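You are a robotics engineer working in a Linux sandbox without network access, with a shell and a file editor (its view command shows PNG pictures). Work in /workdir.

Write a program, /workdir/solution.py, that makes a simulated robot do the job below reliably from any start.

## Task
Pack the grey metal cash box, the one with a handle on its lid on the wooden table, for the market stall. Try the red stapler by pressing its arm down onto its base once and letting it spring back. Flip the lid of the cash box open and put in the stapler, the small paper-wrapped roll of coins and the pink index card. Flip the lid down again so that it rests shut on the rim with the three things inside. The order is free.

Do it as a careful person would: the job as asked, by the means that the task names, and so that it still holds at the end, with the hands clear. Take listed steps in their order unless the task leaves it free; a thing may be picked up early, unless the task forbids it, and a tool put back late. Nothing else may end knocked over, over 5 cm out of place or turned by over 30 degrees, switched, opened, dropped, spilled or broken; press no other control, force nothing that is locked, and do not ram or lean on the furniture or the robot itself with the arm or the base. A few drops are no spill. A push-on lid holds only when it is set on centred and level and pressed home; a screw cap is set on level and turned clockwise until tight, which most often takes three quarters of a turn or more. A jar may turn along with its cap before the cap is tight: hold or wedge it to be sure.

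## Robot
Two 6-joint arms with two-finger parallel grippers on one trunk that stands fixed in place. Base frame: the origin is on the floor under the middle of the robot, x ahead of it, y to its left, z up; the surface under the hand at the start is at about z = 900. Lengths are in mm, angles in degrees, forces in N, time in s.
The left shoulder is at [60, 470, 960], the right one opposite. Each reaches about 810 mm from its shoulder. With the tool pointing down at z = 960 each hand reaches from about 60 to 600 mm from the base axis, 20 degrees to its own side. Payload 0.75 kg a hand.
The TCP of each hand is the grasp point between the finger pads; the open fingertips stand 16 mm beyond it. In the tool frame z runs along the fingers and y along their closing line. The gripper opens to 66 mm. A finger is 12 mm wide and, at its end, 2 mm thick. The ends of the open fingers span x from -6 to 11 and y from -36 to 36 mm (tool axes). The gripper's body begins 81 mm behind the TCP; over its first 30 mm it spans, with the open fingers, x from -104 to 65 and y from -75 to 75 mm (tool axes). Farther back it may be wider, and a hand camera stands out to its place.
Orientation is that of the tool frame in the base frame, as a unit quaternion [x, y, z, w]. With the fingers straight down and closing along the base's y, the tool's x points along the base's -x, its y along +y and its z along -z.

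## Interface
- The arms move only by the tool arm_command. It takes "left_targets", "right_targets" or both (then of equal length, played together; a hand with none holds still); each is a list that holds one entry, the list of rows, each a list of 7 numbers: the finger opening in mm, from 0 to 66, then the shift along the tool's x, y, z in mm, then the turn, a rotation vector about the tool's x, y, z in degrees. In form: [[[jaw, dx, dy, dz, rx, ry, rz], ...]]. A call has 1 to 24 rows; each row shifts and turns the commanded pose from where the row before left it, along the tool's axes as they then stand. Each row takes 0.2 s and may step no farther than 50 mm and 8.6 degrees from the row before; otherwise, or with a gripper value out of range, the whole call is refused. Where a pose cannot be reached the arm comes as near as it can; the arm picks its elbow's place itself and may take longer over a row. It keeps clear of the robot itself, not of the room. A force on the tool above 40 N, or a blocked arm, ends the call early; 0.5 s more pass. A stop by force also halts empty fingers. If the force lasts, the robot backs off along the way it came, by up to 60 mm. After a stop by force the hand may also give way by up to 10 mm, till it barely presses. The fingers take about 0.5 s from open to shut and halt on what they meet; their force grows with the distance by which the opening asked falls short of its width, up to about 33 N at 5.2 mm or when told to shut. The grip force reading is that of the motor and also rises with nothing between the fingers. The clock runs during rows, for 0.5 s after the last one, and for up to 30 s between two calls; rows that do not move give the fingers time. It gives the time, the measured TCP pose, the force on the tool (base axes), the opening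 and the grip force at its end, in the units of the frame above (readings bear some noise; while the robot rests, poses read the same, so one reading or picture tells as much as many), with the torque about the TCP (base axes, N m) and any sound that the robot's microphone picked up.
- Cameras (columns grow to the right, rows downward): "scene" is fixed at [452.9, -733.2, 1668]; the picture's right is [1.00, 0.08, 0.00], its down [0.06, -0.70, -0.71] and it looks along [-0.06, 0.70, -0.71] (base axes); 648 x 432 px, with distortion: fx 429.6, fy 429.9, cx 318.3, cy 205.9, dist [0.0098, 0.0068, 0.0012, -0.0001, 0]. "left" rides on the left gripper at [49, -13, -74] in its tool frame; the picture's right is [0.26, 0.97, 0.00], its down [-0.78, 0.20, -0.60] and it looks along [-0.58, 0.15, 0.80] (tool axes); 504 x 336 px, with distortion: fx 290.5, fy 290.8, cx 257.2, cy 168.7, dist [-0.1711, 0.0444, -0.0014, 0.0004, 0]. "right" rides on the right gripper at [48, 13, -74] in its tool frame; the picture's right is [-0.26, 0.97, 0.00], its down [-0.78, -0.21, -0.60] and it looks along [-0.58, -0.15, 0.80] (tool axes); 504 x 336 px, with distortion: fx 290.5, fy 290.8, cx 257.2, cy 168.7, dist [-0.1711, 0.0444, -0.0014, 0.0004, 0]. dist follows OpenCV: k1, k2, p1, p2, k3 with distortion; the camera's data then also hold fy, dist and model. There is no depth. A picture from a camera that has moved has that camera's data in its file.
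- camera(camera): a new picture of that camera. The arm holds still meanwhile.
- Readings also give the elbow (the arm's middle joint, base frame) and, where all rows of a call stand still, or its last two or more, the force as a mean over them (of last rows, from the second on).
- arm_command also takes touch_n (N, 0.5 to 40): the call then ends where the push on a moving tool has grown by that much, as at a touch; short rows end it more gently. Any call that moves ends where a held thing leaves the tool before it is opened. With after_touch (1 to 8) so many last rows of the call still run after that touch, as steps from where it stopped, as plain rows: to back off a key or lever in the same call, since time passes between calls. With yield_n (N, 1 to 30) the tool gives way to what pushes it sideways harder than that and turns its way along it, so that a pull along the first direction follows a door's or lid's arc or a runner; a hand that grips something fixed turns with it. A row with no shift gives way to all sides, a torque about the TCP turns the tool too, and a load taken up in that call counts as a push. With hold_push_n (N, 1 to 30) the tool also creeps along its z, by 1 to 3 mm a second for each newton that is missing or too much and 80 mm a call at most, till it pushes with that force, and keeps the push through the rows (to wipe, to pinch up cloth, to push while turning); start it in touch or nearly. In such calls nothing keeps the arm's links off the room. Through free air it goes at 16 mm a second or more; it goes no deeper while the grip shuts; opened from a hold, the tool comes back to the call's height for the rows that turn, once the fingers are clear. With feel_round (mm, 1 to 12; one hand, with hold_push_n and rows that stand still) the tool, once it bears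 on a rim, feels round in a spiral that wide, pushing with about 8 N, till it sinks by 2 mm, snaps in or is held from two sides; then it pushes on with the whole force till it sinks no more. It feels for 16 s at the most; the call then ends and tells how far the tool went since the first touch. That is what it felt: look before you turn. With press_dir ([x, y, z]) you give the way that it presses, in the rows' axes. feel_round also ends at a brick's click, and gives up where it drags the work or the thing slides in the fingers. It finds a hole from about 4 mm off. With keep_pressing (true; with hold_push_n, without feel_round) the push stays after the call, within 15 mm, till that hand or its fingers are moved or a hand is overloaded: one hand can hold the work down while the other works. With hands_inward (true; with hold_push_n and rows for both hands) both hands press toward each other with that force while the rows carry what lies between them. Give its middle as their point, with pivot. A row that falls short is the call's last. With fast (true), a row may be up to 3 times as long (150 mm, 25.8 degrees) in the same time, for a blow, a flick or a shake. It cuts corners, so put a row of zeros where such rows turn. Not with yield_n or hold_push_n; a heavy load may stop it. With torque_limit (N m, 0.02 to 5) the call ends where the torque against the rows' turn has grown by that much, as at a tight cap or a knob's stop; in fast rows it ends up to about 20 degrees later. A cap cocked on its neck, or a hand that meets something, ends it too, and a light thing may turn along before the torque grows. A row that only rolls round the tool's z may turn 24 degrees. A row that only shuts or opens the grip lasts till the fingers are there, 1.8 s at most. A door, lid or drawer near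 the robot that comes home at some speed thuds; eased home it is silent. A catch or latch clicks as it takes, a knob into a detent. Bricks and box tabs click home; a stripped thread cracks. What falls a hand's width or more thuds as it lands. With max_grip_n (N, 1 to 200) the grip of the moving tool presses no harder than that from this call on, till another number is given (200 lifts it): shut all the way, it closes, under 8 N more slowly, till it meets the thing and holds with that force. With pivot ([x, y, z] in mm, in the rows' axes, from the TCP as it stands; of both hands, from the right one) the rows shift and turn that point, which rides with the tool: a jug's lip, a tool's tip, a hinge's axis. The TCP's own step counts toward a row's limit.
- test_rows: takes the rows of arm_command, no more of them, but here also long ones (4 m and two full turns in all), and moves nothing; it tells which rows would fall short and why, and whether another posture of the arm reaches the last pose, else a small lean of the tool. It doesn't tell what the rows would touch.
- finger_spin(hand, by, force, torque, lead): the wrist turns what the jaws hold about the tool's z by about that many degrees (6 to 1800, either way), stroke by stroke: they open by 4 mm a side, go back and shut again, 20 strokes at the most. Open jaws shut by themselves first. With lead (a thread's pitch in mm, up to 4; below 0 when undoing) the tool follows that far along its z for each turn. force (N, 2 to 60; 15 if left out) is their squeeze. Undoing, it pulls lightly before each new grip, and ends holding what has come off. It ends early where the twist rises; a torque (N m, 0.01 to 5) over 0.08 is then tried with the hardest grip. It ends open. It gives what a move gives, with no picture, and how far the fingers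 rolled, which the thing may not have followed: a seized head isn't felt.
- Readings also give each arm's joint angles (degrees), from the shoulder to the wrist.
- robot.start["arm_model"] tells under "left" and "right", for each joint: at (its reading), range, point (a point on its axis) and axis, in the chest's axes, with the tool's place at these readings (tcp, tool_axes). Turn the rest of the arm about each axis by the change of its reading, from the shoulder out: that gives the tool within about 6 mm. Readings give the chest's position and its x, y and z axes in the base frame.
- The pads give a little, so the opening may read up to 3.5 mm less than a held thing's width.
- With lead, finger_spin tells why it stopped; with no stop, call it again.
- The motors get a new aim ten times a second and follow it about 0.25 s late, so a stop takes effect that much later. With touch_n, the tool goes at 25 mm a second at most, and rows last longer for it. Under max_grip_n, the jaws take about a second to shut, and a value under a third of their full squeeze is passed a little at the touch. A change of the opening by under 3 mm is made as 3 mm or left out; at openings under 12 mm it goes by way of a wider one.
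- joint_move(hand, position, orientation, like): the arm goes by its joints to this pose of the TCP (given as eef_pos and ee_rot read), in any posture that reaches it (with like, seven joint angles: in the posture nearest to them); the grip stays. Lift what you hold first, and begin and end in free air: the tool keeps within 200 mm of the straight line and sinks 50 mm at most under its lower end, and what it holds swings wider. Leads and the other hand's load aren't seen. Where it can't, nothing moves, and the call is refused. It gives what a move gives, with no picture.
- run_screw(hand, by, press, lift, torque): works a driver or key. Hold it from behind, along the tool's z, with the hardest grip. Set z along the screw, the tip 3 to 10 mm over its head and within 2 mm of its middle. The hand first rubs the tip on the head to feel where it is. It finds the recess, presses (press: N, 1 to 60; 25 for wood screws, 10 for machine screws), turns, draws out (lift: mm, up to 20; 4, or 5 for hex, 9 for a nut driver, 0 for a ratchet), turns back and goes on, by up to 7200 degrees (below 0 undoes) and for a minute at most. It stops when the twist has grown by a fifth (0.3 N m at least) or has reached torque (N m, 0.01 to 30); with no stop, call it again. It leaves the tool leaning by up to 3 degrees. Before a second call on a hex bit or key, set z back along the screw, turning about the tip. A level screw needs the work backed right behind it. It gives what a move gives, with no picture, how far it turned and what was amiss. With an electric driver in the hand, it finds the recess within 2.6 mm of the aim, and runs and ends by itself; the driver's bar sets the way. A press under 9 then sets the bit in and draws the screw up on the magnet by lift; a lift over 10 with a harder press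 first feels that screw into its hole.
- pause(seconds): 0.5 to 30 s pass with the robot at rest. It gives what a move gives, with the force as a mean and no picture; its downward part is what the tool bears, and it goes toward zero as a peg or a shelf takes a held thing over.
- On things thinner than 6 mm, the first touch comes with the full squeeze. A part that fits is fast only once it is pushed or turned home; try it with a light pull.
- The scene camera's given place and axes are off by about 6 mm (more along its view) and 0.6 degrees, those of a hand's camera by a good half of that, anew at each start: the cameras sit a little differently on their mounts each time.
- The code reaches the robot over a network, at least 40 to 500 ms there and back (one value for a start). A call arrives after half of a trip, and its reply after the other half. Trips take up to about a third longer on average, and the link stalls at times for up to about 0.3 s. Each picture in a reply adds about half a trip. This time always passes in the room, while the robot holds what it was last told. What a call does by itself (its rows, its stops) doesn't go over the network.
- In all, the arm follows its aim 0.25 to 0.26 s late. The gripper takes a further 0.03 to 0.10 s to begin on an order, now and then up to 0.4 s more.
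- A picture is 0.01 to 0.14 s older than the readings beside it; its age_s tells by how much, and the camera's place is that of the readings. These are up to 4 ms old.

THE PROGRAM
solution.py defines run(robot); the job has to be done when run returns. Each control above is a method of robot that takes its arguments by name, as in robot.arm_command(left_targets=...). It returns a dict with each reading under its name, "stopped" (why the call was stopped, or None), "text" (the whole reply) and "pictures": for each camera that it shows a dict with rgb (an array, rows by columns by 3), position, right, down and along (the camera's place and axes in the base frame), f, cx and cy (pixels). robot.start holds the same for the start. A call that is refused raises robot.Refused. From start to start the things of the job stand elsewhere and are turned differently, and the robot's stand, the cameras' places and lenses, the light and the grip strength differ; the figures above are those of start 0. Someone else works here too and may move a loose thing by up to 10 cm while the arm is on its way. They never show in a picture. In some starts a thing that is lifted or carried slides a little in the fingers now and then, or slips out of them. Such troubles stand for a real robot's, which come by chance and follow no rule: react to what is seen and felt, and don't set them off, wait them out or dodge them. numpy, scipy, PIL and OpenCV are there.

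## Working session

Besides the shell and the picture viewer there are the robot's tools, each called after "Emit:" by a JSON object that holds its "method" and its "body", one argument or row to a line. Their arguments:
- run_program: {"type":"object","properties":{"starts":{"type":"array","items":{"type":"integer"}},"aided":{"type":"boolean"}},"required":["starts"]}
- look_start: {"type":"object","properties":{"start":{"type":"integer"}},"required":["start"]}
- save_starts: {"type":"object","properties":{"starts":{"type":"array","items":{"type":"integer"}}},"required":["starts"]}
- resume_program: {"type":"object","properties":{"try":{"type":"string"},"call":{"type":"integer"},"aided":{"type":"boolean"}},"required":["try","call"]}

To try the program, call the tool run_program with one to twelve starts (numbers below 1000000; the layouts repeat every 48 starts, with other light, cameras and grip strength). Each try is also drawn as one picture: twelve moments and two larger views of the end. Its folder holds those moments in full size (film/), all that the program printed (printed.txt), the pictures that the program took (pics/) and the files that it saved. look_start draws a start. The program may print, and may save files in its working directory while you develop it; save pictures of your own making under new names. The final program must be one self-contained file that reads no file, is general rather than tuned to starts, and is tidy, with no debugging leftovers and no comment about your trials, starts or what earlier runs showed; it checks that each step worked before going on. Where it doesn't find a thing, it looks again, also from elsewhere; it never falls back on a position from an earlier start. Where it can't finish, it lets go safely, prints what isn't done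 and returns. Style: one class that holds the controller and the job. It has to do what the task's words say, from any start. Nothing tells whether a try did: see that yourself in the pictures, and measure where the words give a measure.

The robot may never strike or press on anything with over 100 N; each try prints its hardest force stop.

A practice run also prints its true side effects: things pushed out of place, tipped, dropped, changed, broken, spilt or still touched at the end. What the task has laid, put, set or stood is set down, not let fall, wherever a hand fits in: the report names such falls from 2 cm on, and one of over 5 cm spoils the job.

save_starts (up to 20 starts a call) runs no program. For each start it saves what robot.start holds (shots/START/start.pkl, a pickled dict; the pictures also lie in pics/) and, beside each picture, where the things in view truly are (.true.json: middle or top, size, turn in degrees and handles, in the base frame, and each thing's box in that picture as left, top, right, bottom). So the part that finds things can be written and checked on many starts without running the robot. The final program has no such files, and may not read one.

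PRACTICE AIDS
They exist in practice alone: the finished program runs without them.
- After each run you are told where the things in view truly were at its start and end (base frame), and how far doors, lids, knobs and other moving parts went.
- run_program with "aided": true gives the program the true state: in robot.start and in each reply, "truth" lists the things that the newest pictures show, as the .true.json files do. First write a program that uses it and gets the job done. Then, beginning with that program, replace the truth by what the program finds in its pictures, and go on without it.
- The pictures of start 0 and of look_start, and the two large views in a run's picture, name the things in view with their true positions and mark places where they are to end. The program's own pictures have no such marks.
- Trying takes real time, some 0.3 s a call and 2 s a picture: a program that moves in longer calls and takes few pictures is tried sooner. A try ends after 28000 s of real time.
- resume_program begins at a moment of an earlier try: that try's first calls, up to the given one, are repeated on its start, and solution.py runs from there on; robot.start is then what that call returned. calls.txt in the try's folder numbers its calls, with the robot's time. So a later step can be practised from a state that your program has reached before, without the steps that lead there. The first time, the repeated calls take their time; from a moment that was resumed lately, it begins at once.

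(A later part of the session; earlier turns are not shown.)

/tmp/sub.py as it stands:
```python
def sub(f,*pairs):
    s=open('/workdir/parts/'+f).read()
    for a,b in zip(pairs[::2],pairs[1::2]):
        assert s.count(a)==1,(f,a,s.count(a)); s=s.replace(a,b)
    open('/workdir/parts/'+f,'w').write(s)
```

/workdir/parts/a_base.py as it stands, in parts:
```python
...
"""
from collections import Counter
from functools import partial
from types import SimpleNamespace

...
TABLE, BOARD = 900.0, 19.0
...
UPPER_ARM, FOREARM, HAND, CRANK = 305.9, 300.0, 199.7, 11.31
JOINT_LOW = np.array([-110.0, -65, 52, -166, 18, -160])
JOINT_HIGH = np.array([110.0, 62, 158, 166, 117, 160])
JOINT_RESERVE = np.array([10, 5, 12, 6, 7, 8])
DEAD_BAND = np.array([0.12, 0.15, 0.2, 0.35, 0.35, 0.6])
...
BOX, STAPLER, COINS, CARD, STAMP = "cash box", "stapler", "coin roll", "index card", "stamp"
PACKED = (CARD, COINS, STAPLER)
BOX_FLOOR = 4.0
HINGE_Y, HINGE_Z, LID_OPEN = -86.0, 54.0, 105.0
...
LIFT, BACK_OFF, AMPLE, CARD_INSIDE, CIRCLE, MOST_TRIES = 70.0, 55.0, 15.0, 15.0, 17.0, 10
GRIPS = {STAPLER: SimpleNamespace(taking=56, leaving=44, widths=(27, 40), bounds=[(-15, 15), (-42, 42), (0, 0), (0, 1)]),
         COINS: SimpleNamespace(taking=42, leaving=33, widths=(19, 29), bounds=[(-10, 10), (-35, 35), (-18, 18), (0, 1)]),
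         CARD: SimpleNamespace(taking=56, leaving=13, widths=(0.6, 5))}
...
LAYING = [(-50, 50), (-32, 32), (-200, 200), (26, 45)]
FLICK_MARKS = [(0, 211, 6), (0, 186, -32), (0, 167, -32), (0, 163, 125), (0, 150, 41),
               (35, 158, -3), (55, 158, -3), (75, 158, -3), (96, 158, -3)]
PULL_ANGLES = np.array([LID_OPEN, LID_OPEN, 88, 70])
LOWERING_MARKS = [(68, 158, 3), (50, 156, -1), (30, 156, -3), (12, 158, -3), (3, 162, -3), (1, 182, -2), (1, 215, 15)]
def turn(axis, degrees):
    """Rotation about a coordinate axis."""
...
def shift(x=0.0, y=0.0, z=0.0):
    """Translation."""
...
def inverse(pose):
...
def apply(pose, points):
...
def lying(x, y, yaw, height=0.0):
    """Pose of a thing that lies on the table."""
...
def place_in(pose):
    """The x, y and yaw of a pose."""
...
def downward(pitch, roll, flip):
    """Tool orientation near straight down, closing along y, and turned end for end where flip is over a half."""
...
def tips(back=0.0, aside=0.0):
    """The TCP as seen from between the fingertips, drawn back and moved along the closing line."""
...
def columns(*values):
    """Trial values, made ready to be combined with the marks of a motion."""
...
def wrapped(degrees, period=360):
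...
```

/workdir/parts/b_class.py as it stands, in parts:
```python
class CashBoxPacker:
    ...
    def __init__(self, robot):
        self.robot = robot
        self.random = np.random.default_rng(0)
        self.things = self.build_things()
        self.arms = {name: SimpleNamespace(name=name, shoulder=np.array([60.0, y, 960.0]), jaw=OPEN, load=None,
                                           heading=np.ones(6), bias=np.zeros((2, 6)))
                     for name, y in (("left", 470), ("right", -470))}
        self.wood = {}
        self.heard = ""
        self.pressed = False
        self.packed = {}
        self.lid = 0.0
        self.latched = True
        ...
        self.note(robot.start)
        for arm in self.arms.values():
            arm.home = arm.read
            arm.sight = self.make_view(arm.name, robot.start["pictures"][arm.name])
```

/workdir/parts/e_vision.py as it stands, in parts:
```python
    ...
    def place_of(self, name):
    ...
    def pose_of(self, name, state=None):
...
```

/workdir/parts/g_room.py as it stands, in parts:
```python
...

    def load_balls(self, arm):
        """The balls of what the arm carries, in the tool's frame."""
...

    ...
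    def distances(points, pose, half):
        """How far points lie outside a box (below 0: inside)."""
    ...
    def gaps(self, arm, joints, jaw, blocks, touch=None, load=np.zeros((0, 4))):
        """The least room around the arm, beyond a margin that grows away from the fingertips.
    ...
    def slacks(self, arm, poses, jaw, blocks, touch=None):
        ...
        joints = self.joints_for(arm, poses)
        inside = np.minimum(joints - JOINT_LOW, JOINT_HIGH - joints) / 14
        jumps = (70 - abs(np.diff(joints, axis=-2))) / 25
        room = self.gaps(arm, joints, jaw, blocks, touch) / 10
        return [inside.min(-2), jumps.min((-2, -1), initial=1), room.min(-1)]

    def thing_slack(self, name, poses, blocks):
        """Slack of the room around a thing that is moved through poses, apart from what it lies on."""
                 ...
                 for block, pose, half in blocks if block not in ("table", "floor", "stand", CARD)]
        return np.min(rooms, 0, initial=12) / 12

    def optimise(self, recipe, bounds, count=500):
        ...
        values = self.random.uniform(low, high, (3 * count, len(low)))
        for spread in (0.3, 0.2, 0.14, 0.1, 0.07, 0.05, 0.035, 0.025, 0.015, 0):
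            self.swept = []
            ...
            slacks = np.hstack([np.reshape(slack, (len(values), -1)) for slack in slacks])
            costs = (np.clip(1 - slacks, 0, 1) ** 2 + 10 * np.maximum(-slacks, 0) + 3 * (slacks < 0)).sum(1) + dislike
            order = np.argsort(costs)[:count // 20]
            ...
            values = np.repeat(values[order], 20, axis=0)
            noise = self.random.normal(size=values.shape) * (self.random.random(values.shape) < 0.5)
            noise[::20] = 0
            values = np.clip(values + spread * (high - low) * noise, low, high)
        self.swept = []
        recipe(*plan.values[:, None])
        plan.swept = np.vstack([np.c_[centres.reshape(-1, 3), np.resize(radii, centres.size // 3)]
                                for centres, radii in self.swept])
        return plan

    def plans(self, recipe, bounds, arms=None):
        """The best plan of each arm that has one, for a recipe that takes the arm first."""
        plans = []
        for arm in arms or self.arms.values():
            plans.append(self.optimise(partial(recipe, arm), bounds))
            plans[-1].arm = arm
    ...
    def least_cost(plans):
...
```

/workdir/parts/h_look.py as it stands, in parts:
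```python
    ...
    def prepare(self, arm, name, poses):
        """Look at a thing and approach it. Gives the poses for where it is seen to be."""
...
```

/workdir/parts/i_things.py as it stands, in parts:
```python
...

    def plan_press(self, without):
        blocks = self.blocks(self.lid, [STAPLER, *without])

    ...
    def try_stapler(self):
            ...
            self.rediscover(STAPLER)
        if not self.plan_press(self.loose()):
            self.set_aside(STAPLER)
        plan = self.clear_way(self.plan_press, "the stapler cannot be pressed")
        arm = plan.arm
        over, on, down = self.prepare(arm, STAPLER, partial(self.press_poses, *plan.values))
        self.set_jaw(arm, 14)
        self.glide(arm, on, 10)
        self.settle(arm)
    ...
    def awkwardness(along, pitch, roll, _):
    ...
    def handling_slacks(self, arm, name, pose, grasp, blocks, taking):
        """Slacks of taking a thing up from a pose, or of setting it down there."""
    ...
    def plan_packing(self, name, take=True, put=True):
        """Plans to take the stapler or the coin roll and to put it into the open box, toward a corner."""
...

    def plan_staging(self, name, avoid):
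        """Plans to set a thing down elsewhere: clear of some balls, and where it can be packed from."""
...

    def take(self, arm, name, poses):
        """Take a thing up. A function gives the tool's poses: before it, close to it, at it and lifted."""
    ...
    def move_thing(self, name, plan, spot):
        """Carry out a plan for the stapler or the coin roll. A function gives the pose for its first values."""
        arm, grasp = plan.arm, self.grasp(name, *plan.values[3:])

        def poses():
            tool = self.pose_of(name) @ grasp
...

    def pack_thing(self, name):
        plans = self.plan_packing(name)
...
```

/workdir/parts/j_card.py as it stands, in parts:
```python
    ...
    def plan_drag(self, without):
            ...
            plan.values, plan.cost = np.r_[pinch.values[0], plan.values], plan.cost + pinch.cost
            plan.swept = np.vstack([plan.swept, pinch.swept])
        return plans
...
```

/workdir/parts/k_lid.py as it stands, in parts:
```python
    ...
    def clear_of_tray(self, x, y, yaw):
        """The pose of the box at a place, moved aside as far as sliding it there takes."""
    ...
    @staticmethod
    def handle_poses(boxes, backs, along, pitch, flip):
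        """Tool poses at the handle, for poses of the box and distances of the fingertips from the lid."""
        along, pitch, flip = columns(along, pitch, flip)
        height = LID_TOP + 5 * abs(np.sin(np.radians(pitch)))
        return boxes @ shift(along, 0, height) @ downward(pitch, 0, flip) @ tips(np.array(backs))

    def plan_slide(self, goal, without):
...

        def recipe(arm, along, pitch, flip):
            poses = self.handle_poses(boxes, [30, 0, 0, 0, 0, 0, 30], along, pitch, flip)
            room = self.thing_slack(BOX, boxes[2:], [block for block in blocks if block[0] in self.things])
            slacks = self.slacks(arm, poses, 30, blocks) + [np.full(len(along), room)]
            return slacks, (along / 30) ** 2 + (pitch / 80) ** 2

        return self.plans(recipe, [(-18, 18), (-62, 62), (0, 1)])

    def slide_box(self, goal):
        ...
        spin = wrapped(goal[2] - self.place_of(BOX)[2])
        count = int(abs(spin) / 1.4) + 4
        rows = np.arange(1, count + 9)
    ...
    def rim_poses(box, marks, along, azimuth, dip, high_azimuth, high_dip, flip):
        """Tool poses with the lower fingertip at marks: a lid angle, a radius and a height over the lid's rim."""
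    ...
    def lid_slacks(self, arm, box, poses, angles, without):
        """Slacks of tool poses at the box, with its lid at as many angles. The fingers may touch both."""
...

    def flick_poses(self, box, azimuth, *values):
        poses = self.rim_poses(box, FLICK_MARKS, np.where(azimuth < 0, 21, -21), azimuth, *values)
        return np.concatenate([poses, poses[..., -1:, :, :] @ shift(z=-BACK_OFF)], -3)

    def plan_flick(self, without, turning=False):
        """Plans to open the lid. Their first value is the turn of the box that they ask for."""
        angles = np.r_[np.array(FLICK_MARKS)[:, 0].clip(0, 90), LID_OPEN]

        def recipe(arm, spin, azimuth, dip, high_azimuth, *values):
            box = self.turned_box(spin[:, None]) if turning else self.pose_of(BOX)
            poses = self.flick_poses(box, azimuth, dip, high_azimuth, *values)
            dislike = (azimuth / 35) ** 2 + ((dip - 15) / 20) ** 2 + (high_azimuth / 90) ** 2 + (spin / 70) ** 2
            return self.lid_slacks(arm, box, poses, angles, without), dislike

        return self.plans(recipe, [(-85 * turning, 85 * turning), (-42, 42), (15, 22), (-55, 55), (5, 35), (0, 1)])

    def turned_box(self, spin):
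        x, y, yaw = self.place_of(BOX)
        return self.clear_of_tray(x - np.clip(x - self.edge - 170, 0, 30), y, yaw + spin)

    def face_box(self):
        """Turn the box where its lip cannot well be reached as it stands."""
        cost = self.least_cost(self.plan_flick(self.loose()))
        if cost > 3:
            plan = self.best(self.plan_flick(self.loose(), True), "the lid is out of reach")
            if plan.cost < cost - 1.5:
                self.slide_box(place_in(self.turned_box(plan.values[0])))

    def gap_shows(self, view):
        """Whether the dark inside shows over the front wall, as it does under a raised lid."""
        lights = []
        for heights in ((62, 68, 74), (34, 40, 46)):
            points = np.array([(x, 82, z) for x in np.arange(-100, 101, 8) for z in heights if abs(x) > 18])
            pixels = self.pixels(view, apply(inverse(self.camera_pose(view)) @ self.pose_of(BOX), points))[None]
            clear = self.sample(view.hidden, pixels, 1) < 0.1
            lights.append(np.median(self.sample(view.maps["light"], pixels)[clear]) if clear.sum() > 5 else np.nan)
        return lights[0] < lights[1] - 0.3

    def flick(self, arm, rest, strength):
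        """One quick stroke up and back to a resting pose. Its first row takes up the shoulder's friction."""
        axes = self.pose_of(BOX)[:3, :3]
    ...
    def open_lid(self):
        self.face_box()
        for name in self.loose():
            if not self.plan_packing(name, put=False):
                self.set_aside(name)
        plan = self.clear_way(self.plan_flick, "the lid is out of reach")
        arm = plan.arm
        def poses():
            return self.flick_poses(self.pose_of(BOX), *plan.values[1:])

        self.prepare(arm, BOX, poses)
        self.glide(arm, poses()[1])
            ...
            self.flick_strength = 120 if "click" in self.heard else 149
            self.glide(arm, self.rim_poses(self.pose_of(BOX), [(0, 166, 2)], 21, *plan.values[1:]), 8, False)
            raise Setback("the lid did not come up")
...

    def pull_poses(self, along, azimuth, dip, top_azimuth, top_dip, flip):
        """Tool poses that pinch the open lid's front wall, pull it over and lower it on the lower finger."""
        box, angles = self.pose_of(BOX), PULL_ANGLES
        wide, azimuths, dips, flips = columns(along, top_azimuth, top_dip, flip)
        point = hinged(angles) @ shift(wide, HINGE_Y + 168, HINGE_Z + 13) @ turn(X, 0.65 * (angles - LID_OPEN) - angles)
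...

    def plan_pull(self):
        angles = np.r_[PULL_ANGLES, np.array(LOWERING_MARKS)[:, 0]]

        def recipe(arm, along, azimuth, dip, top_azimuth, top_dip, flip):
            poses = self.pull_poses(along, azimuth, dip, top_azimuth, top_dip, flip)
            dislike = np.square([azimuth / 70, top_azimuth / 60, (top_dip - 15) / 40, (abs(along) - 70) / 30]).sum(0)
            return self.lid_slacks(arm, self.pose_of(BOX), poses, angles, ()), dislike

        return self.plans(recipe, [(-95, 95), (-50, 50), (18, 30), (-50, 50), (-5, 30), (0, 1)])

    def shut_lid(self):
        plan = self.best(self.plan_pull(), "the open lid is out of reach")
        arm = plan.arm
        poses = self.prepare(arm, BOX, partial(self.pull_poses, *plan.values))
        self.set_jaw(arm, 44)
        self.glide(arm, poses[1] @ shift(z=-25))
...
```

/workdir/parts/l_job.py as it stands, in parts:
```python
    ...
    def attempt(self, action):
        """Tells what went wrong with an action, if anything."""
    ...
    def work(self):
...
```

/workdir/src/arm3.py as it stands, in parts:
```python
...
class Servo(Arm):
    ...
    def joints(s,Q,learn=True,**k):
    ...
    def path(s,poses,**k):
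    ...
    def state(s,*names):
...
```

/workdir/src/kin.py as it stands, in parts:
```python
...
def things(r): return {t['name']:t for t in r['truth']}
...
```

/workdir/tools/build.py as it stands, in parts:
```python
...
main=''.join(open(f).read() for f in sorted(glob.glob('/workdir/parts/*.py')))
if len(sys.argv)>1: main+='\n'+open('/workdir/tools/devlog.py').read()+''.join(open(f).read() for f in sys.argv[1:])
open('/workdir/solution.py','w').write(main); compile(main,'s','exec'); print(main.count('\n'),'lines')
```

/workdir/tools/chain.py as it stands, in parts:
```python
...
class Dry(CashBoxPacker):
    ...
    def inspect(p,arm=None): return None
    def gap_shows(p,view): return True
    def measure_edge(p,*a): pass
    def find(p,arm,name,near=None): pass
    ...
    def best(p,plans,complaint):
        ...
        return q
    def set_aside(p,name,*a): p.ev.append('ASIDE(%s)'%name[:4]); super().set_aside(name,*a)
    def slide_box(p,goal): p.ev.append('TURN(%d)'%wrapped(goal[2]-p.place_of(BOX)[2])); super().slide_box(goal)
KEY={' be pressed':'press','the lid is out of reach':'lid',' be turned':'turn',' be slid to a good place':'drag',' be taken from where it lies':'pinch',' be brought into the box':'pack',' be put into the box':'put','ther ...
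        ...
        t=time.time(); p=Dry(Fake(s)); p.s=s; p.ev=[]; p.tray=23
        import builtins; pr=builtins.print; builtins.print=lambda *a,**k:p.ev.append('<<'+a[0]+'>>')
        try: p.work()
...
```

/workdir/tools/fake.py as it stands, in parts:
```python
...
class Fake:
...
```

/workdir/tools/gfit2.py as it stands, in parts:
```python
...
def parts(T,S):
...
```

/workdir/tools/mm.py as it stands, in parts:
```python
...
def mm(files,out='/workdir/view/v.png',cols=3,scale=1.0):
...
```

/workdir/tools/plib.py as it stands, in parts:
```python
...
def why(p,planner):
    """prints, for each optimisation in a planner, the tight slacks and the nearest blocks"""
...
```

```bash
cd /workdir && cat > /tmp/ed4.py <<'EOF'
import sys; sys.path.insert(0,'/workdir/tools')
from sub import sub
import re
sub('a_base.py','''from collections import Counter
''','''from collections import Counter
from contextlib import contextmanager
''','''PACKED = (CARD, COINS, STAPLER)''','''PACKED = (CARD, STAPLER, COINS)''','taking=42, leaving=33, widths=(19, 29), bounds=[(-10, 10), (-35, 35), (-18, 18), (0, 1)]','taking=37, leaving=33, widths=(19, 29), bounds=[(-10, 10), (-38, 38), (-24, 24), (0, 1)]',
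'''FLICK_MARKS =''','''FLICK = [(-42, 42), (15, 22), (-55, 55), (5, 35), (0, 1)]
PULL = [(-95, 95), (-50, 50), (18, 30), (-50, 50), (-12, 30), (0, 1)]
FLICK_MARKS =''')
sub('g_room.py','''        for spread in (0.3, 0.2, 0.14, 0.1, 0.07, 0.05, 0.035, 0.025, 0.015, 0):''','''        for spread in np.geomspace(0.3, 0.012, 7 + len(low)):''',
'''            noise = self.random.normal(size=values.shape) * (self.random.random(values.shape) < 0.5)
            noise[::20] = 0
            values = np.clip(values + spread * (high - low) * noise, low, high)
''','''            changed, crossed = self.random.random((2, *values.shape)) < [[[min(3 / len(low), 0.5)]], [[0.15]]]
            changed[::20] = crossed[::20] = False
            values = np.where(crossed, self.random.permutation(values), values)
            values = np.clip(values + changed * self.random.normal(size=values.shape) * spread * (high - low), low, high)
''','''    def load_balls(self, arm):''','''    @contextmanager
    def supposing(self, place):
        """Plan as if the box stood at another place."""
        true_place, self.state[self.slots[BOX]] = self.place_of(BOX), place
        try:
            yield
        finally:
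            self.state[self.slots[BOX]] = true_place

    def load_balls(self, arm):''',
'''    def plans(self, recipe, bounds, arms=None):''','''    def plans(self, recipe, bounds):''','''        for arm in arms or self.arms.values():
            plans.append''','''        for arm in self.arms.values():
            plans.append''',
'''        room = self.gaps(arm, joints, jaw, blocks, touch) / 10
        return [inside.min(-2), jumps.min((-2, -1), initial=1), room.min(-1)]''','''        near = inside.min((-2, -1)) > -1
        room = np.full(len(joints), -2.0)
        if near.any():
            room[near] = self.gaps(arm, joints[near], jaw, blocks, touch).min(-1) / 10
        return [inside.min(-2), jumps.min((-2, -1), initial=1), room]''',
'''        plan.swept = np.vstack([np.c_[centres.reshape(-1, 3), np.resize(radii, centres.size // 3)]
                                for centres, radii in self.swept])''','''        plan.swept = [np.c_[centres.reshape(-1, 3), np.resize(radii, centres.size // 3)] for centres, radii in self.swept]''')
s=open('/workdir/parts/i_things.py').read()
a=s.index('    def plan_staging'); b=s.index('    def take(self')
s=s[:a]+'''    def room_among(self, name, pose, balls):
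        """The least room between a thing at a pose and some balls."""
        middle, half = self.things[name].blocks[0]
        balls = np.vstack([np.zeros((0, 4)), *balls])
        balls = balls[balls[:, Z] - balls[:, 3] < TABLE + 2 * half[Z] + AMPLE]
        room = self.distances(apply(inverse(pose), balls[:, :3]), shift(*middle), half) - balls[:, 3]
        return room.min(-1, initial=2 * AMPLE)

    def plan_staging(self, name, next_arm, next_bounds, next_blocks, avoid):
        """Plans to set a thing down elsewhere: clear of some balls, and where a given arm can take it later."""
        blocks, balls = self.blocks(self.lid, [name]), self.things[name].balls

        def recipe(arm, x, y, yaw, *values):
            spot, grasp = lying(x, y, yaw), self.grasp(name, *values[:4])
            next_grasp = turn(Z, 180 * np.round(values[4])) @ self.grasp(name, *values[5:])
            slacks = self.handling_slacks(arm, name, self.pose_of(name), grasp, blocks, True)
            slacks += self.handling_slacks(arm, name, spot, grasp, blocks, False)
            slacks += self.handling_slacks(next_arm, name, spot, next_grasp, next_blocks, True)
            centres = apply(spot, balls[:, :3])
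            rooms = [centres[..., X] - self.edge + 5, self.left_end - 30 - centres[..., Y],
                     self.distances(centres, self.pose_of(BOX), (125, 84, 80))]
            rooms += [self.distances(centres * [1, 1, 0] + [0, 0, TABLE], pose, half)
                      for block, pose, half in blocks if block == CARD]
            slacks += [(room - balls[:, 3]).min(-1) / AMPLE for room in rooms]
            return slacks + [self.room_among(name, spot, avoid) / AMPLE - 0.3], self.awkwardness(*values[:4])

        spots = [(self.edge + 25, self.edge + 300), (-480, self.left_end), (-200, 200)]
        return self.plans(recipe, spots + GRIPS[name].bounds + [(0, 1)] + next_bounds)

'''+s[b:]
a=s.index('    def set_aside'); b=s.index('    def pack_thing')
s=s[:a]+'''    def set_aside(self, name, avoid=(), stand=None):
        """Move a thing out of some balls' way, to where it can be packed from; if need be, by way of both arms."""
        with self.supposing(self.place_of(BOX) if stand is None else stand):
            packing = self.best(self.plan_packing(name, take=False), f"the {name} cannot be put into the box")
            onward = packing.arm, [(value, value) for value in packing.values[3:]], self.blocks(LID_OPEN, [name])
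        plans = self.plan_staging(name, *onward, avoid)
        if not plans:
            relay = self.plan_staging(name, packing.arm, GRIPS[name].bounds, self.blocks(self.lid, [name]), ())
            self.restage(name, [plan for plan in relay if plan.arm is not packing.arm])
            plans = self.plan_staging(name, *onward, avoid)
        self.restage(name, plans)

    def restage(self, name, plans):
        plan = self.best(plans, f"there is no other place for the {name}")
        self.move_thing(name, plan, lying)
        self.find(plan.arm, name)

    def loose(self):
        """The things that still lie on the table and may be set aside."""
        return [name for name in (COINS, STAPLER) if self.things[name].found]

    def easiest(self, planner, complaint):
        """A planner's best plan; where the loose things make that much harder, the best one without them."""
        plans = planner(())
        if self.least_cost(plans) > 2.5 and self.loose():
            free = planner(self.loose())
            plans = free if self.least_cost(free) < self.least_cost(plans) - 1.5 else plans
        return self.best(plans, complaint)

    def in_the_way(self, swept):
        return [name for name in self.loose() if self.room_among(name, self.pose_of(name), swept) < 0]

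    def clear_way(self, planner, complaint):
        """A planner's easiest plan, with the things set aside that are in its way."""
        plan = self.easiest(planner, complaint)
        for name in self.in_the_way(plan.swept):
            self.set_aside(name, plan.swept)
        return plan

'''+s[b:]
s=s.replace('self.grasp(name, *plan.values[3:])\n\n        def poses','self.grasp(name, *plan.values[3:7])\n\n        def poses')
open('/workdir/parts/i_things.py','w').write(s)
sub('j_card.py','''            plan.swept = np.vstack([plan.swept, pinch.swept])''','''            plan.swept += pinch.swept''')
s=open('/workdir/parts/k_lid.py').read()
a=s.index('    def flick_poses'); b=s.index('    def gap_shows')
s=s[:a]+'''    def flick_poses(self, box, azimuth, *values):
        poses = self.rim_poses(box, FLICK_MARKS, np.where(azimuth < 0, 21, -21), azimuth, *values)
        return np.concatenate([poses, poses[..., -1:, :, :] @ shift(z=-BACK_OFF)], -3)

    def flick_recipe(self, box, without, arm, azimuth, dip, high_azimuth, *values):
        angles = np.r_[np.array(FLICK_MARKS)[:, 0].clip(0, 90), LID_OPEN]
        poses = self.flick_poses(box, azimuth, dip, high_azimuth, *values)
        dislike = (azimuth / 35) ** 2 + ((dip - 15) / 20) ** 2 + (high_azimuth / 90) ** 2
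        return self.lid_slacks(arm, box, poses, angles, without), dislike

    def plan_flick(self, without):
        return self.plans(partial(self.flick_recipe, self.pose_of(BOX), without), FLICK)

    def plan_stand(self, leeway):
        """Plans for a place of the box, within some leeway, where an arm can both open and shut it."""
        place, loose = self.place_of(BOX), self.loose()
        blocks = [block for block in self.blocks(0, [BOX, *loose]) if block[0] != "tray"]

        def recipe(arm, x, y, yaw, *values):
            box = (self.clear_of_tray if leeway else lying)(x, y, yaw)[:, None]
            opening, dislike = self.flick_recipe(box, loose, arm, *values[:5])
            shutting, more = self.pull_recipe(box, loose, arm, *values[5:])
            inside = apply(box[:, 0], self.things[BOX].parts[0])[..., X].min(-1) - self.edge
            room = [self.thing_slack(BOX, box, blocks) - 1, inside / 20] if leeway else []
            change = np.square((np.c_[x, y, yaw] - place) / [90, 90, 70]).sum(1)
            return opening + shutting + room, dislike + more + change

        bounds = place[:, None] + leeway * np.array([(-80, 30), (-80, 60), (-85, 85)])
        return self.plans(recipe, bounds.tolist() + FLICK + PULL)

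    def make_room(self):
        """Move what would be in the way or out of reach later, and the box if its lid cannot well be worked."""
        stand, swept, cost = self.place_of(BOX), [], self.least_cost(self.plan_stand(0))
        plans = self.plan_stand(1) if cost > 4 else []
        if moving := self.least_cost(plans) < cost - 2:
            stand = place_in(self.clear_of_tray(*self.best(plans, "").values[:3]))
            swept += self.easiest(partial(self.plan_slide, stand), "the cash box cannot be turned").swept
        with self.supposing(stand):
            swept += self.easiest(self.plan_flick, "the lid is out of reach").swept
            unfit = [name for name in self.loose() if name in self.in_the_way(swept) or not self.plan_packing(name)]
        for name in unfit:
            self.set_aside(name, swept, stand)
        if moving:
            self.slide_box(stand)

'''+s[b:]
open('/workdir/parts/k_lid.py','w').write(s)
sub('k_lid.py','''        self.face_box()
        for name in self.loose():
            if not self.plan_packing(name, put=False):
                self.set_aside(name)
''','''        self.make_room()
''','''*plan.values[1:])

        self.prepare''','''*plan.values)

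        self.prepare''','''21, *plan.values[1:]), 8''','''21, *plan.values), 8''',
'''    def pull_poses(self, along, azimuth, dip, top_azimuth, top_dip, flip):''','''    def pull_poses(self, box, along, azimuth, dip, top_azimuth, top_dip, flip):''',
'''        box, angles = self.pose_of(BOX), PULL_ANGLES
''','''        angles = PULL_ANGLES
''','''    def plan_pull(self):
        angles = np.r_[PULL_ANGLES, np.array(LOWERING_MARKS)[:, 0]]

        def recipe(arm, along, azimuth, dip, top_azimuth, top_dip, flip):
            poses = self.pull_poses(along, azimuth, dip, top_azimuth, top_dip, flip)
            dislike = np.square([azimuth / 70, top_azimuth / 60, (top_dip - 15) / 40, (abs(along) - 70) / 30]).sum(0)
            return self.lid_slacks(arm, self.pose_of(BOX), poses, angles, ()), dislike

        return self.plans(recipe, [(-95, 95), (-50, 50), (18, 30), (-50, 50), (-5, 30), (0, 1)])

    def shut_lid(self):
        plan = self.best(self.plan_pull(), "the open lid is out of reach")
        arm = plan.arm
        poses = self.prepare(arm, BOX, partial(self.pull_poses, *plan.values))
''','''    def pull_recipe(self, box, without, arm, along, azimuth, dip, top_azimuth, top_dip, flip):
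        angles = np.r_[PULL_ANGLES, np.array(LOWERING_MARKS)[:, 0]]
        poses = self.pull_poses(box, along, azimuth, dip, top_azimuth, top_dip, flip)
        dislike = np.square([azimuth / 70, top_azimuth / 60, (top_dip - 15) / 40, (abs(along) - 70) / 30]).sum(0)
        return self.lid_slacks(arm, box, poses, angles, without), dislike

    def shut_lid(self):
        plans = self.plans(partial(self.pull_recipe, self.pose_of(BOX), ()), PULL)
        plan = self.best(plans, "the open lid is out of reach")
        arm = plan.arm
        poses = self.prepare(arm, BOX, lambda: self.pull_poses(self.pose_of(BOX), *plan.values))
''','''    def handle_poses(boxes, backs, along, pitch, flip):''','''    def handle_poses(boxes, backs, along, pitch, roll, flip):''',
'''        along, pitch, flip = columns(along, pitch, flip)
''','''        along, pitch, roll, flip = columns(along, pitch, roll, flip)
''','''downward(pitch, 0, flip) @ tips(np.array(backs))''','''downward(pitch, roll, flip) @ tips(np.array(backs))''',
'''        def recipe(arm, along, pitch, flip):
            poses = self.handle_poses(boxes, [30, 0, 0, 0, 0, 0, 30], along, pitch, flip)''','''        def recipe(arm, along, pitch, roll, flip):
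            poses = self.handle_poses(boxes, [30, 0, 0, 0, 0, 0, 30], along, pitch, roll, flip)''',
'''(along / 30) ** 2 + (pitch / 80) ** 2''','''(along / 30) ** 2 + (pitch / 80) ** 2 + (roll / 14) ** 2''','''[(-18, 18), (-62, 62), (0, 1)]''','''[(-18, 18), (-62, 62), (-20, 20), (0, 1)]''',
'''        count = int(abs(spin) / 1.4) + 4''','''        count = int(max(abs(spin) / 1.4, np.hypot(*(goal - self.place_of(BOX))[:2]) / 6)) + 4''')
EOF
python3 /tmp/ed4.py && python3 tools/build.py && python3 - <<'EOF'
s=open('/workdir/tools/chain.py').read()
s=s.replace("p.ev.append('TURN(%d)'%wrapped(goal[2]-p.place_of(BOX)[2]))","p.ev.append('MOVE(%d,%d,%d)'%tuple(wrapped(goal-p.place_of(BOX))))").replace("KEY={","KEY={'':'stand',")
s=s.replace("p.ev.append('<<'+a[0]+'>>')","(p.ev.append('<<'+a[0].split(': ')[-1]+'>>'),setattr(p,'steps_left',lambda:[]) if sum('<<' in e for e in p.ev)>1 else 0)")
open('/workdir/tools/chain.py','w').write(s)
EOF
cat > tools/allchain.sh <<'EOF'
#!/bin/bash
cd /workdir; export OMP_NUM_THREADS=1
printf '%s\n' "$@" | xargs -P2 -n1 timeout 400 python3 tools/chain.py > /tmp/chain.txt 2>&1; sort -n /tmp/chain.txt
EOF
chmod +x tools/allchain.sh; tools/allchain.sh 2 3 5 8 12 13 17 18 19 24 26 27 28 1
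```

```text
1797 lines
1 51s press:l0.0 ASIDE(stap) put:l1.0 stage:l0.0 stand:l1.3 turn:l0.5 lid:l0.1 ASIDE(stap) put:l0.9 stage:l0.0 MOVE(-30,19,8) turn:l0.5 lid:l0.1 drag:l0.0 pinch:l0.0 pack:l0.9 ASIDE(coin) put:r2.2 stage:r0.3 pack:r1.9 pull:l0.1 MOVE(30,-13,-8) turn:l0.5
2 64s press:l0.0 ASIDE(stap) put:l1.1 stage:l0.0 stand:l2.6 turn:l0.5 lid:l0.2 ASIDE(coin) put:l0.8 stage:l0.1 MOVE(-23,-36,-78) turn:l0.9 lid:l0.2 drag:l0.0 ASIDE(coin) put:l0.9 stage:l0.0 ASIDE(stap) put:l1.0 stage:l0.0 pinch:l0.0 pack:l1.0 pack:l2.5 pull:l0.1 MOVE(17,34,78) turn:l0.5
3 45s press:l0.0 ASIDE(stap) put:r1.0 stage:l0.3 lid:r0.3 ASIDE(coin) put:r0.9 stage:r0.7 ASIDE(stap) put:r1.0 stage:r0.2 lid:r0.3 drag:l0.2 pinch:l0.3 pack:r1.1 pack:r2.4 pull:r0.6
5 30s press:l0.5 ASIDE(stap) put:r1.3 stage:l0.8 lid:r1.0 ASIDE(coin) put:r0.9 stage:r0.0 lid:r1.0 drag:l0.6 pinch:r0.2 pack:r1.5 pack:r1.9 <<the open lid is out of reach.>> <<the open lid is out of reach.>>
8 14s press:l0.3 ASIDE(stap) put:r0.9 stage:r0.3 <<no clear way.>> press:r1.4 ASIDE(stap) put:r0.9 stage:r1.2 <<the way is out of reach.>>
12 57s press:l0.2 ASIDE(stap) put:r0.8 stage:l0.0 stage:r0.6 <<no clear way.>> press:r0.3 ASIDE(stap) put:r0.8 stage:r0.0 stand:r2.0 turn:r0.2 lid:r1.1 ASIDE(coin) put:r0.3 stage:r0.0 ASIDE(stap) put:r0.5 stage:r0.0 MOVE(-24,-3,-62) turn:r0.2 lid:r0.2 drag:l0.5 pinch:r0.2 pack:r0.5 pack:r0.9 pull:r0.0 MOVE(27,-1,62) turn:r0.2
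13 17s press:l0.6 ASIDE(stap) put:r0.7 <<there is no other place for the stapler.>> press:l0.6 ASIDE(stap) put:r0.6 <<there is no other place for the stapler.>>
17 39s press:l0.0 ASIDE(stap) put:l1.2 stage:l0.0 lid:r0.6 ASIDE(coin) put:l1.0 stage:r4.0 stage:l2.0 lid:r0.6 drag:l0.1 pinch:l0.1 pack:l1.2 ASIDE(coin) <<the coin roll cannot be put into the box.>> ASIDE(coin) <<the coin roll cannot be put into the box.>>
18 58s press:l0.0 ASIDE(stap) put:l0.6 stage:l0.0 stand:l2.5 turn:l0.1 lid:l0.1 ASIDE(coin) put:l0.4 stage:r0.2 stage:l0.6 ASIDE(stap) put:l0.6 stage:l0.2 MOVE(3,0,80) turn:l0.1 lid:l0.1 drag:l0.4 pinch:l0.3 pack:l0.6 pack:l0.8 pull:l0.0 MOVE(-2,6,-80) turn:l0.1
19 46s press:l0.1 ASIDE(stap) put:r1.3 stage:l0.1 stand:r2.6 turn:r0.3 lid:r0.2 ASIDE(coin) put:r0.3 stage:r0.0 ASIDE(stap) put:r0.5 stage:r2.8 MOVE(-65,-1,-66) turn:r0.6 lid:r0.2 drag:l0.6 pinch:r0.3 pack:r0.5 pack:r0.3 pull:r0.0 MOVE(68,-4,66) turn:r0.3
24 42s press:l0.5 ASIDE(stap) put:r0.7 stage:l1.9 stage:r2.4 <<no clear way.>> press:r0.6 ASIDE(stap) put:r0.7 stage:r0.1 lid:r0.1 ASIDE(stap) put:r0.7 stage:r0.1 lid:r0.1 drag:l0.4 pinch:l0.2 pack:r0.7 pack:r1.4 pull:r0.2
26 27s press:l0.0 ASIDE(stap) put:r1.2 stage:l0.5 lid:r1.0 ASIDE(coin) put:r1.0 stage:r0.0 lid:r1.0 drag:l0.6 pinch:r0.2 pack:r1.4 pack:r2.3 <<the open lid is out of reach.>> <<the open lid is out of reach.>>
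27 28s press:l0.1 ASIDE(stap) put:r1.2 stage:l0.4 lid:r1.2 lid:r1.2 drag:l0.0 pinch:r0.0 pack:r1.3 pack:r2.3 <<the open lid is out of reach.>> <<the open lid is out of reach.>>
28 19s press:l0.0 ASIDE(stap) put:r0.9 stage:l0.4 stage:r0.8 <<the way is out of reach.>> press:r1.3 ASIDE(stap) put:r0.9 stage:r0.2 <<no clear way.>>
```

```bash
cd /workdir && cat > /tmp/ed5.py <<'EOF'
import sys; sys.path.insert(0,'/workdir/tools')
from sub import sub
sub('i_things.py','''    def plan_press(self, without):
        blocks = self.blocks(self.lid, [STAPLER, *without])''','''    def plan_press(self):
        blocks = self.blocks(self.lid, [STAPLER])''','''        if not self.plan_press(self.loose()):
            self.set_aside(STAPLER)
        plan = self.clear_way(self.plan_press, "the stapler cannot be pressed")
''','''        plans = self.plan_press()
        if not plans:
            self.set_aside(STAPLER)
        plan = self.best(plans or self.plan_press(), "the stapler cannot be pressed")
''')
sub('a_base.py','''JOINT_LOW = np.array([-110.0, -65, 52, -166, 18, -160])''','''JOINT_LOW = np.array([-110.0, -65, 47, -166, 16, -162])''',
'''JOINT_HIGH = np.array([110.0, 62, 158, 166, 117, 160])
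JOINT_RESERVE = np.array([10, 5, 12, 6, 7, 8])''','''JOINT_HIGH = np.array([110.0, 63, 162, 166, 118, 162])
JOINT_EASE = np.array([14, 14, 21, 14, 14, 14])
JOINT_RESERVE = np.array([10, 5, 10, 6, 6, 8])''')
sub('g_room.py','''JOINT_HIGH - joints) / 14''','''JOINT_HIGH - joints) / JOINT_EASE''',
'''            costs = (np.clip(1 - slacks, 0, 1) ** 2 + 10 * np.maximum(-slacks, 0) + 3 * (slacks < 0)).sum(1) + dislike''',
'''            costs = (np.clip(1 - slacks, 0, 1) ** 2 + 8 * np.maximum(0.25 - slacks, 0) + 3 * (slacks < 0)).sum(1) + dislike''')
EOF
python3 /tmp/ed5.py; python3 - <<'EOF'
s=open('/workdir/tools/chain.py').read()
s=s.replace("    def set_aside(p","""    def attempt(p,action):
        try: action()
        except Setback as e:
            import traceback; tb=[f.name for f in traceback.extract_tb(e.__traceback__)]
            if 'way' in str(e): p.ev.append('['+'>'.join(tb[-4:])+']')
            return str(e)
    def set_aside(p""")
open('/workdir/tools/chain.py','w').write(s)
EOF
tools/allchain.sh 2 3 5 8 12 13 17 18 19 24 26 27 28 1
```

```text
1 53s press:l0.0 stand:l3.3 turn:l0.5 lid:l0.1 ASIDE(stap) put:l0.9 stage:l0.0 MOVE(-31,17,6) turn:l0.5 lid:l0.1 drag:l0.0 pinch:l0.0 pack:l0.9 ASIDE(coin) put:l2.2 stage:r1.2 pack:l1.9 pull:l0.1 MOVE(31,-11,-6) turn:l0.5
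2 38s press:l0.0 stand:r3.9 turn:l1.8 lid:r0.4 ASIDE(coin) put:r1.0 stage:r0.2 MOVE(-30,-43,12) turn:l1.8 lid:r0.4 drag:l0.1 pinch:l0.1 pack:l2.6 ASIDE(coin) <<the coin roll cannot be put into the box.>> ASIDE(coin) <<the coin roll cannot be put into the box.>>
3 40s press:l0.0 lid:r0.8 ASIDE(stap) put:r1.1 stage:l3.5 lid:r0.8 drag:l0.2 pinch:r0.1 pack:r1.4 ASIDE(coin) put:r3.1 stage:r0.4 pack:r2.6 pull:r0.5
5 38s press:l0.5 lid:r0.6 ASIDE(coin) put:r1.0 stage:r0.0 ASIDE(stap) put:r1.3 stage:l0.8 lid:r0.6 drag:l0.5 pinch:r0.2 pack:r1.4 pack:r1.6 pull:r7.9
8 51s press:l0.3 stand:r4.2 turn:r0.2 lid:r0.2 ASIDE(stap) put:r0.5 stage:l0.7 <<there is no other place for the stapler.>> stand:r4.2 turn:r0.2 lid:r0.2 ASIDE(stap) put:r0.5 stage:l0.3 <<there is no other place for the stapler.>>
12 47s press:l0.2 stand:r4.1 turn:r0.2 lid:r0.2 ASIDE(coin) put:r0.3 stage:r0.0 ASIDE(stap) put:r0.5 stage:l0.0 stage:r0.5 MOVE(-24,-4,-61) turn:r0.2 lid:r0.2 drag:l0.4 pinch:r0.2 pack:r0.5 pack:r0.9 pull:r0.0 MOVE(27,0,61) turn:r0.2
13 34s press:l0.6 stand:r3.9 turn:r0.1 lid:r0.2 ASIDE(coin) put:r0.3 stage:r0.1 ASIDE(stap) put:r0.5 <<there is no other place for the stapler.>> stand:r3.9 turn:r0.1 lid:r0.2 ASIDE(stap) put:r0.5 <<there is no other place for the stapler.>>
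17 34s press:l0.0 lid:r0.4 ASIDE(coin) put:l1.1 stage:r5.3 stage:l2.6 ASIDE(stap) put:r1.2 <<there is no other place for the stapler.>> lid:r0.4 ASIDE(stap) put:r1.2 <<there is no other place for the stapler.>>
18 43s press:l0.0 stand:l4.5 turn:l0.1 lid:l0.3 ASIDE(coin) put:l0.4 stage:r0.3 stage:l1.1 MOVE(3,0,80) turn:l0.1 lid:l0.3 drag:l0.3 pinch:l0.3 pack:l0.6 pack:l0.9 pull:l0.0 MOVE(-2,4,-80) turn:l0.1
19 55s press:l0.1 stand:r4.6 turn:r0.3 lid:r0.2 ASIDE(coin) put:r0.3 stage:r0.0 ASIDE(stap) put:r0.5 stage:l0.0 stage:r3.1 MOVE(-64,-1,-67) turn:r0.4 lid:r0.2 drag:l1.0 pinch:r0.2 pack:r0.9 pack:r0.6 pull:r0.0 MOVE(67,-4,67) turn:r0.3
24 29s press:l0.5 lid:r0.1 ASIDE(stap) put:r0.7 stage:l1.4 stage:r2.0 lid:r0.1 drag:l0.5 pinch:l0.2 pack:r0.7 pack:r1.2 pull:r0.2
26 30s press:l0.0 lid:r2.4 ASIDE(stap) put:r1.2 stage:l0.7 lid:r2.4 drag:l0.7 pinch:r0.4 pack:r1.6 ASIDE(coin) put:r2.0 stage:r0.0 pack:r2.0 pull:r4.3
27 32s press:l0.1 lid:r0.8 ASIDE(stap) put:r1.2 stage:l0.2 lid:r0.8 drag:l0.1 pinch:r0.1 pack:r1.3 pack:r2.4 pull:r7.2
28 47s press:l0.0 lid:r0.3 ASIDE(coin) put:r0.6 stage:r0.0 ASIDE(stap) put:r0.9 stage:l0.4 stage:r1.0 lid:r0.3 drag:l0.9 pinch:r0.3 pack:r0.9 pack:r2.3 pull:r0.0
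```

```bash
cd /workdir && cat > /tmp/ed6.py <<'EOF'
import sys; sys.path.insert(0,'/workdir/tools')
from sub import sub
sub('k_lid.py','''self.thing_slack(BOX, box, blocks) - 1, inside / 20]''','''self.thing_slack(BOX, box, blocks) - 1, inside / AMPLE]''')
sub('g_room.py','''np.min(rooms, 0, initial=12) / 12''','''np.min(rooms, 0, initial=24) / 12''')
EOF
python3 /tmp/ed6.py; cat > tools/cwhy.py <<'EOF'
# chain with a top view and the reasons at the first failing planner
from chain import *
import vis; vis.MOST_TRIES=1
def top(p,extra=(),name='x'):
    im=np.full((480,1000,3),255,np.uint8); px=lambda P:np.round(np.c_[500-P[:,1],740-P[:,0]]).astype(np.int32)
    for balls in extra:
        for b in balls:
            if b[2]-b[3]<TABLE+60: cv2.circle(im,tuple(px(b[None])[0].tolist()),int(b[3]),(255,220,200),1)
    for n,pose,h in p.blocks(p.lid):
        c=apply(pose,np.array([(x,y,z) for x in(-1,1) for y in(-1,1) for z in(-1,1)])*h)
        cv2.polylines(im,[cv2.convexHull(px(c))],True,{STAPLER:(0,0,255),COINS:(0,140,255),CARD:(255,0,255),'lid':(0,160,0)}.get(n,(60,60,60)),1)
    cv2.putText(im,name,(5,25),0,0.8,(0,0,0),2); return im
ims=[]
class W(Dry):
    def plan_staging(p,name,na,nb,nbl,avoid):
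        r=super().plan_staging(name,na,nb,nbl,avoid)
        if not r:
            print(p.s,name,'next',na.name,np.array(nb)[:,1]); why(p,lambda:Dry.plan_staging(p,name,na,nb,nbl,avoid)); p.im=top(p,avoid,str(p.s))
            for n,pose,h in nbl:
                if n in('lid',BOX): cv2.polylines(p.im,[cv2.convexHull(np.round(np.c_[500,740]-apply(pose,np.array([(x,y,z) for x in(-1,1) for y in(-1,1) for z in(-1,1)])*h)[:,[1,0]]).astype(np.int32))],True,(200,0,0),1)
            if avoid: p.keep=p.im
        return r
    def plan_packing(p,name,take=True,put=True):
        r=super().plan_packing(name,take,put)
        if not r and not take: print(p.s,'put',name); why(p,lambda:Dry.plan_packing(p,name,take,put)); p.keep=top(p,(),str(p.s))
        return r
    def recover(p): p.steps_left=lambda:[]
for s in map(int,sys.argv[1:]):
    p=W(Fake(s)); p.s=s; p.ev=[]; p.tray=23; p.keep=None; p.work(); print(s,' '.join(p.ev)); ims.append(top(p,(),str(s)) if p.keep is None else p.keep)
mm(ims,cols=2,scale=0.7)
EOF
OMP_NUM_THREADS=1 python3 tools/cwhy.py 8 13 17 2 | cut -c1-260
```

```text
8 stapler next right [0.7 7.8 0.  0.9]
cost 27.5 [365. -31.  83.   0.  36.   0.   0.   1.   1.   8.   0.   1.] [ 0.5  1.   1.   0.8  1.   1.5  2.   0.2  1.  -2.4  0.3  9.   7.1  3.8  1.7] | | r lid pose2 -24 r lid pose2 -24 r lid pose2 -24 r lid pose2 -8 |
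cost 18.9 [ 385. -254.  -71.   -1.  -30.    0.    0.    1.    1.    8.    0.    1.] [ 0.9  1.   1.5  1.7  1.   1.5  0.4  2.1  1.   0.3  0.8 24.1  2.  18.9 -1.5] | | r cash box pose2 3 |
8 stapler next right [0.7 7.8 0.  0.9]
cost 27.2 [365. -31.  83.   1.  35.   0.   0.   1.   1.   8.   0.   1.] [ 1.1  1.   1.5  0.8  1.   1.5  2.   0.2  1.  -2.4  0.3  9.   7.   3.8  1.7] | | r lid pose2 -24 r lid pose2 -24 r lid pose2 -24 r lid pose2 -8 |
cost 18.9 [ 385. -254.  -71.   -1.  -30.    0.    1.    1.    1.    8.    0.    1.] [ 0.8  1.   1.5  1.7  1.   1.5  0.4  2.1  1.   0.3  0.8 24.1  2.  18.9 -1.5] | | r cash box pose2 3 |
Could not yet put the index card in: there is no other place for the stapler.
8 press:l0.3 stand:r1.2 turn:r0.2 lid:r0.1 ASIDE(coin) put:r0.3 stage:r0.0 ASIDE(stap) put:r0.5 stage:l0.7
13 stapler next right [0.6 5.2 0.  0.9]
cost 40.8 [365. -44.  88.  -9.  36.   0.   0.   1.   1.   5.   0.   1.] [-0.4  1.   0.3  0.6  1.   1.5  2.   0.3  1.  -3.   0.6 14.9  5.   8.7  1.2] l joint2 pose0 39 | | r lid pose2 -25 r lid pose2 -30 r lid pose2 -29 r lid pose2 -11 |
cost 32.0 [ 452. -480.  107.  -15.  -42.    0.    0.    1.    1.    5.    0.    1.] [ 0.2  1.   1.5  1.   1.   0.1 -1.8  2.1  1.  -0.1  5.4 44.1  5.6 37.   1.3] r joint2 pose0 50 | r scales pose2 1 | r scales pose2 -1 r stamp pose2 -1 |
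Could not yet put the index card in: there is no other place for the stapler.
13 press:l0.6 stand:r0.9 turn:r0.1 lid:r0.1 ASIDE(coin) put:r0.3 stage:r0.1 ASIDE(stap) put:r0.5
17 coin roll next left [ 0.7 35.6  0.3  0.3]
cost 58.2 [471. 345. 192.   6.  21.  24.   1.   0.   1.  36.   0.   0.] [-2.7  1.  -2.   1.   1.   1.   1.9  1.2  1.   0.7  6.7  5.1 12.   1.   1.7] | |
cost 12.4 [ 367. -134.  133.   -6.    6.   12.    0.    0.    1.   36.    0.    0.] [ 0.7  1.   0.3  0.6  1.   1.   1.4 -0.5  1.   0.3  0.2 36.1  3.2 29.5  1.7] r lid pose2 3 r stamp pose2 3 | | l joint2 pose0 37 l cash box pose2 3 |
17 stapler next right [ -3.1 -35.9   0.    0.4]
cost 34.8 [ 366. -111.  123.   -2.   40.    0.    1.    1.   -3.  -36.    0.    0.] [ 0.3  1.   0.8  0.1  1.  -0.8  0.2  0.3  1.   0.5 -1.2 32.2  0.3 25.7  0.2] | l joint2 pose0 48 l lid pose3 -8 l lid pose2 -8 l lid pose2 -1 | |
cost 94.3 [ 525. -332.  -96.    0.   36.    0.    0.    1.   -3.  -36.    0.    0.] [-7.1  1.  -2.   1.6  1.   1.5  2.   1.6  1.   1.5 11.  46.3 15.7 41.   1.7] | |
17 stapler next right [15 42  0  1]
cost 24.9 [ 403. -119.  135.   14.   40.    0.    1.    0.   11.   -3.    0.    0.] [ 0.2  1.   0.3 -0.3  1.  -0.9  0.3  0.7  1.   1.3  0.6 33.2  0.3 26.6  1.7] l joint4 pose2 19 l coin roll pose2 3 | l joint2 pose0 40 l cash box pose2 2 l lid pose3 -9 l lid p
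cost 94.3 [ 547. -312. -127.    0.   36.    0.    0.    1.   -7.  -36.    0.    1.] [-7.1  1.  -2.   2.   1.   1.5  2.   1.9  1.   1.5 10.6 45.7 16.  41.4  1.7] | |
Could not yet put the index card in: there is no other place for the stapler.
17 press:l0.0 lid:r0.4 ASIDE(coin) put:l1.1 stage:r2.2 stage:l2.1 ASIDE(stap) put:r1.2
2 put coin roll
cost 17.6 [  76.  -43. -200.   -3.  -35.   22.    1.] [ 0.3  1.  -1.2  0.4] l cash box pose2 -10 l cash box pose2 -12 l stapler pose2 -10 l lid pose2 -1 l lid pose2 -12 |
cost 14.2 [  73.   54. -178.   -2.   -7.   24.    0.] [ 0.7  1.  -0.9  0.4] r cash box pose2 -9 |
Could not yet put the coin roll in: the coin roll cannot be put into the box.
2 press:l0.0 stand:r0.9 turn:l1.6 lid:r0.3 ASIDE(coin) put:r1.0 stage:r0.2 MOVE(-26,-47,9) turn:l1.6 lid:r0.3 drag:l0.1 pinch:l0.1 pack:l2.3 ASIDE(coin)
```

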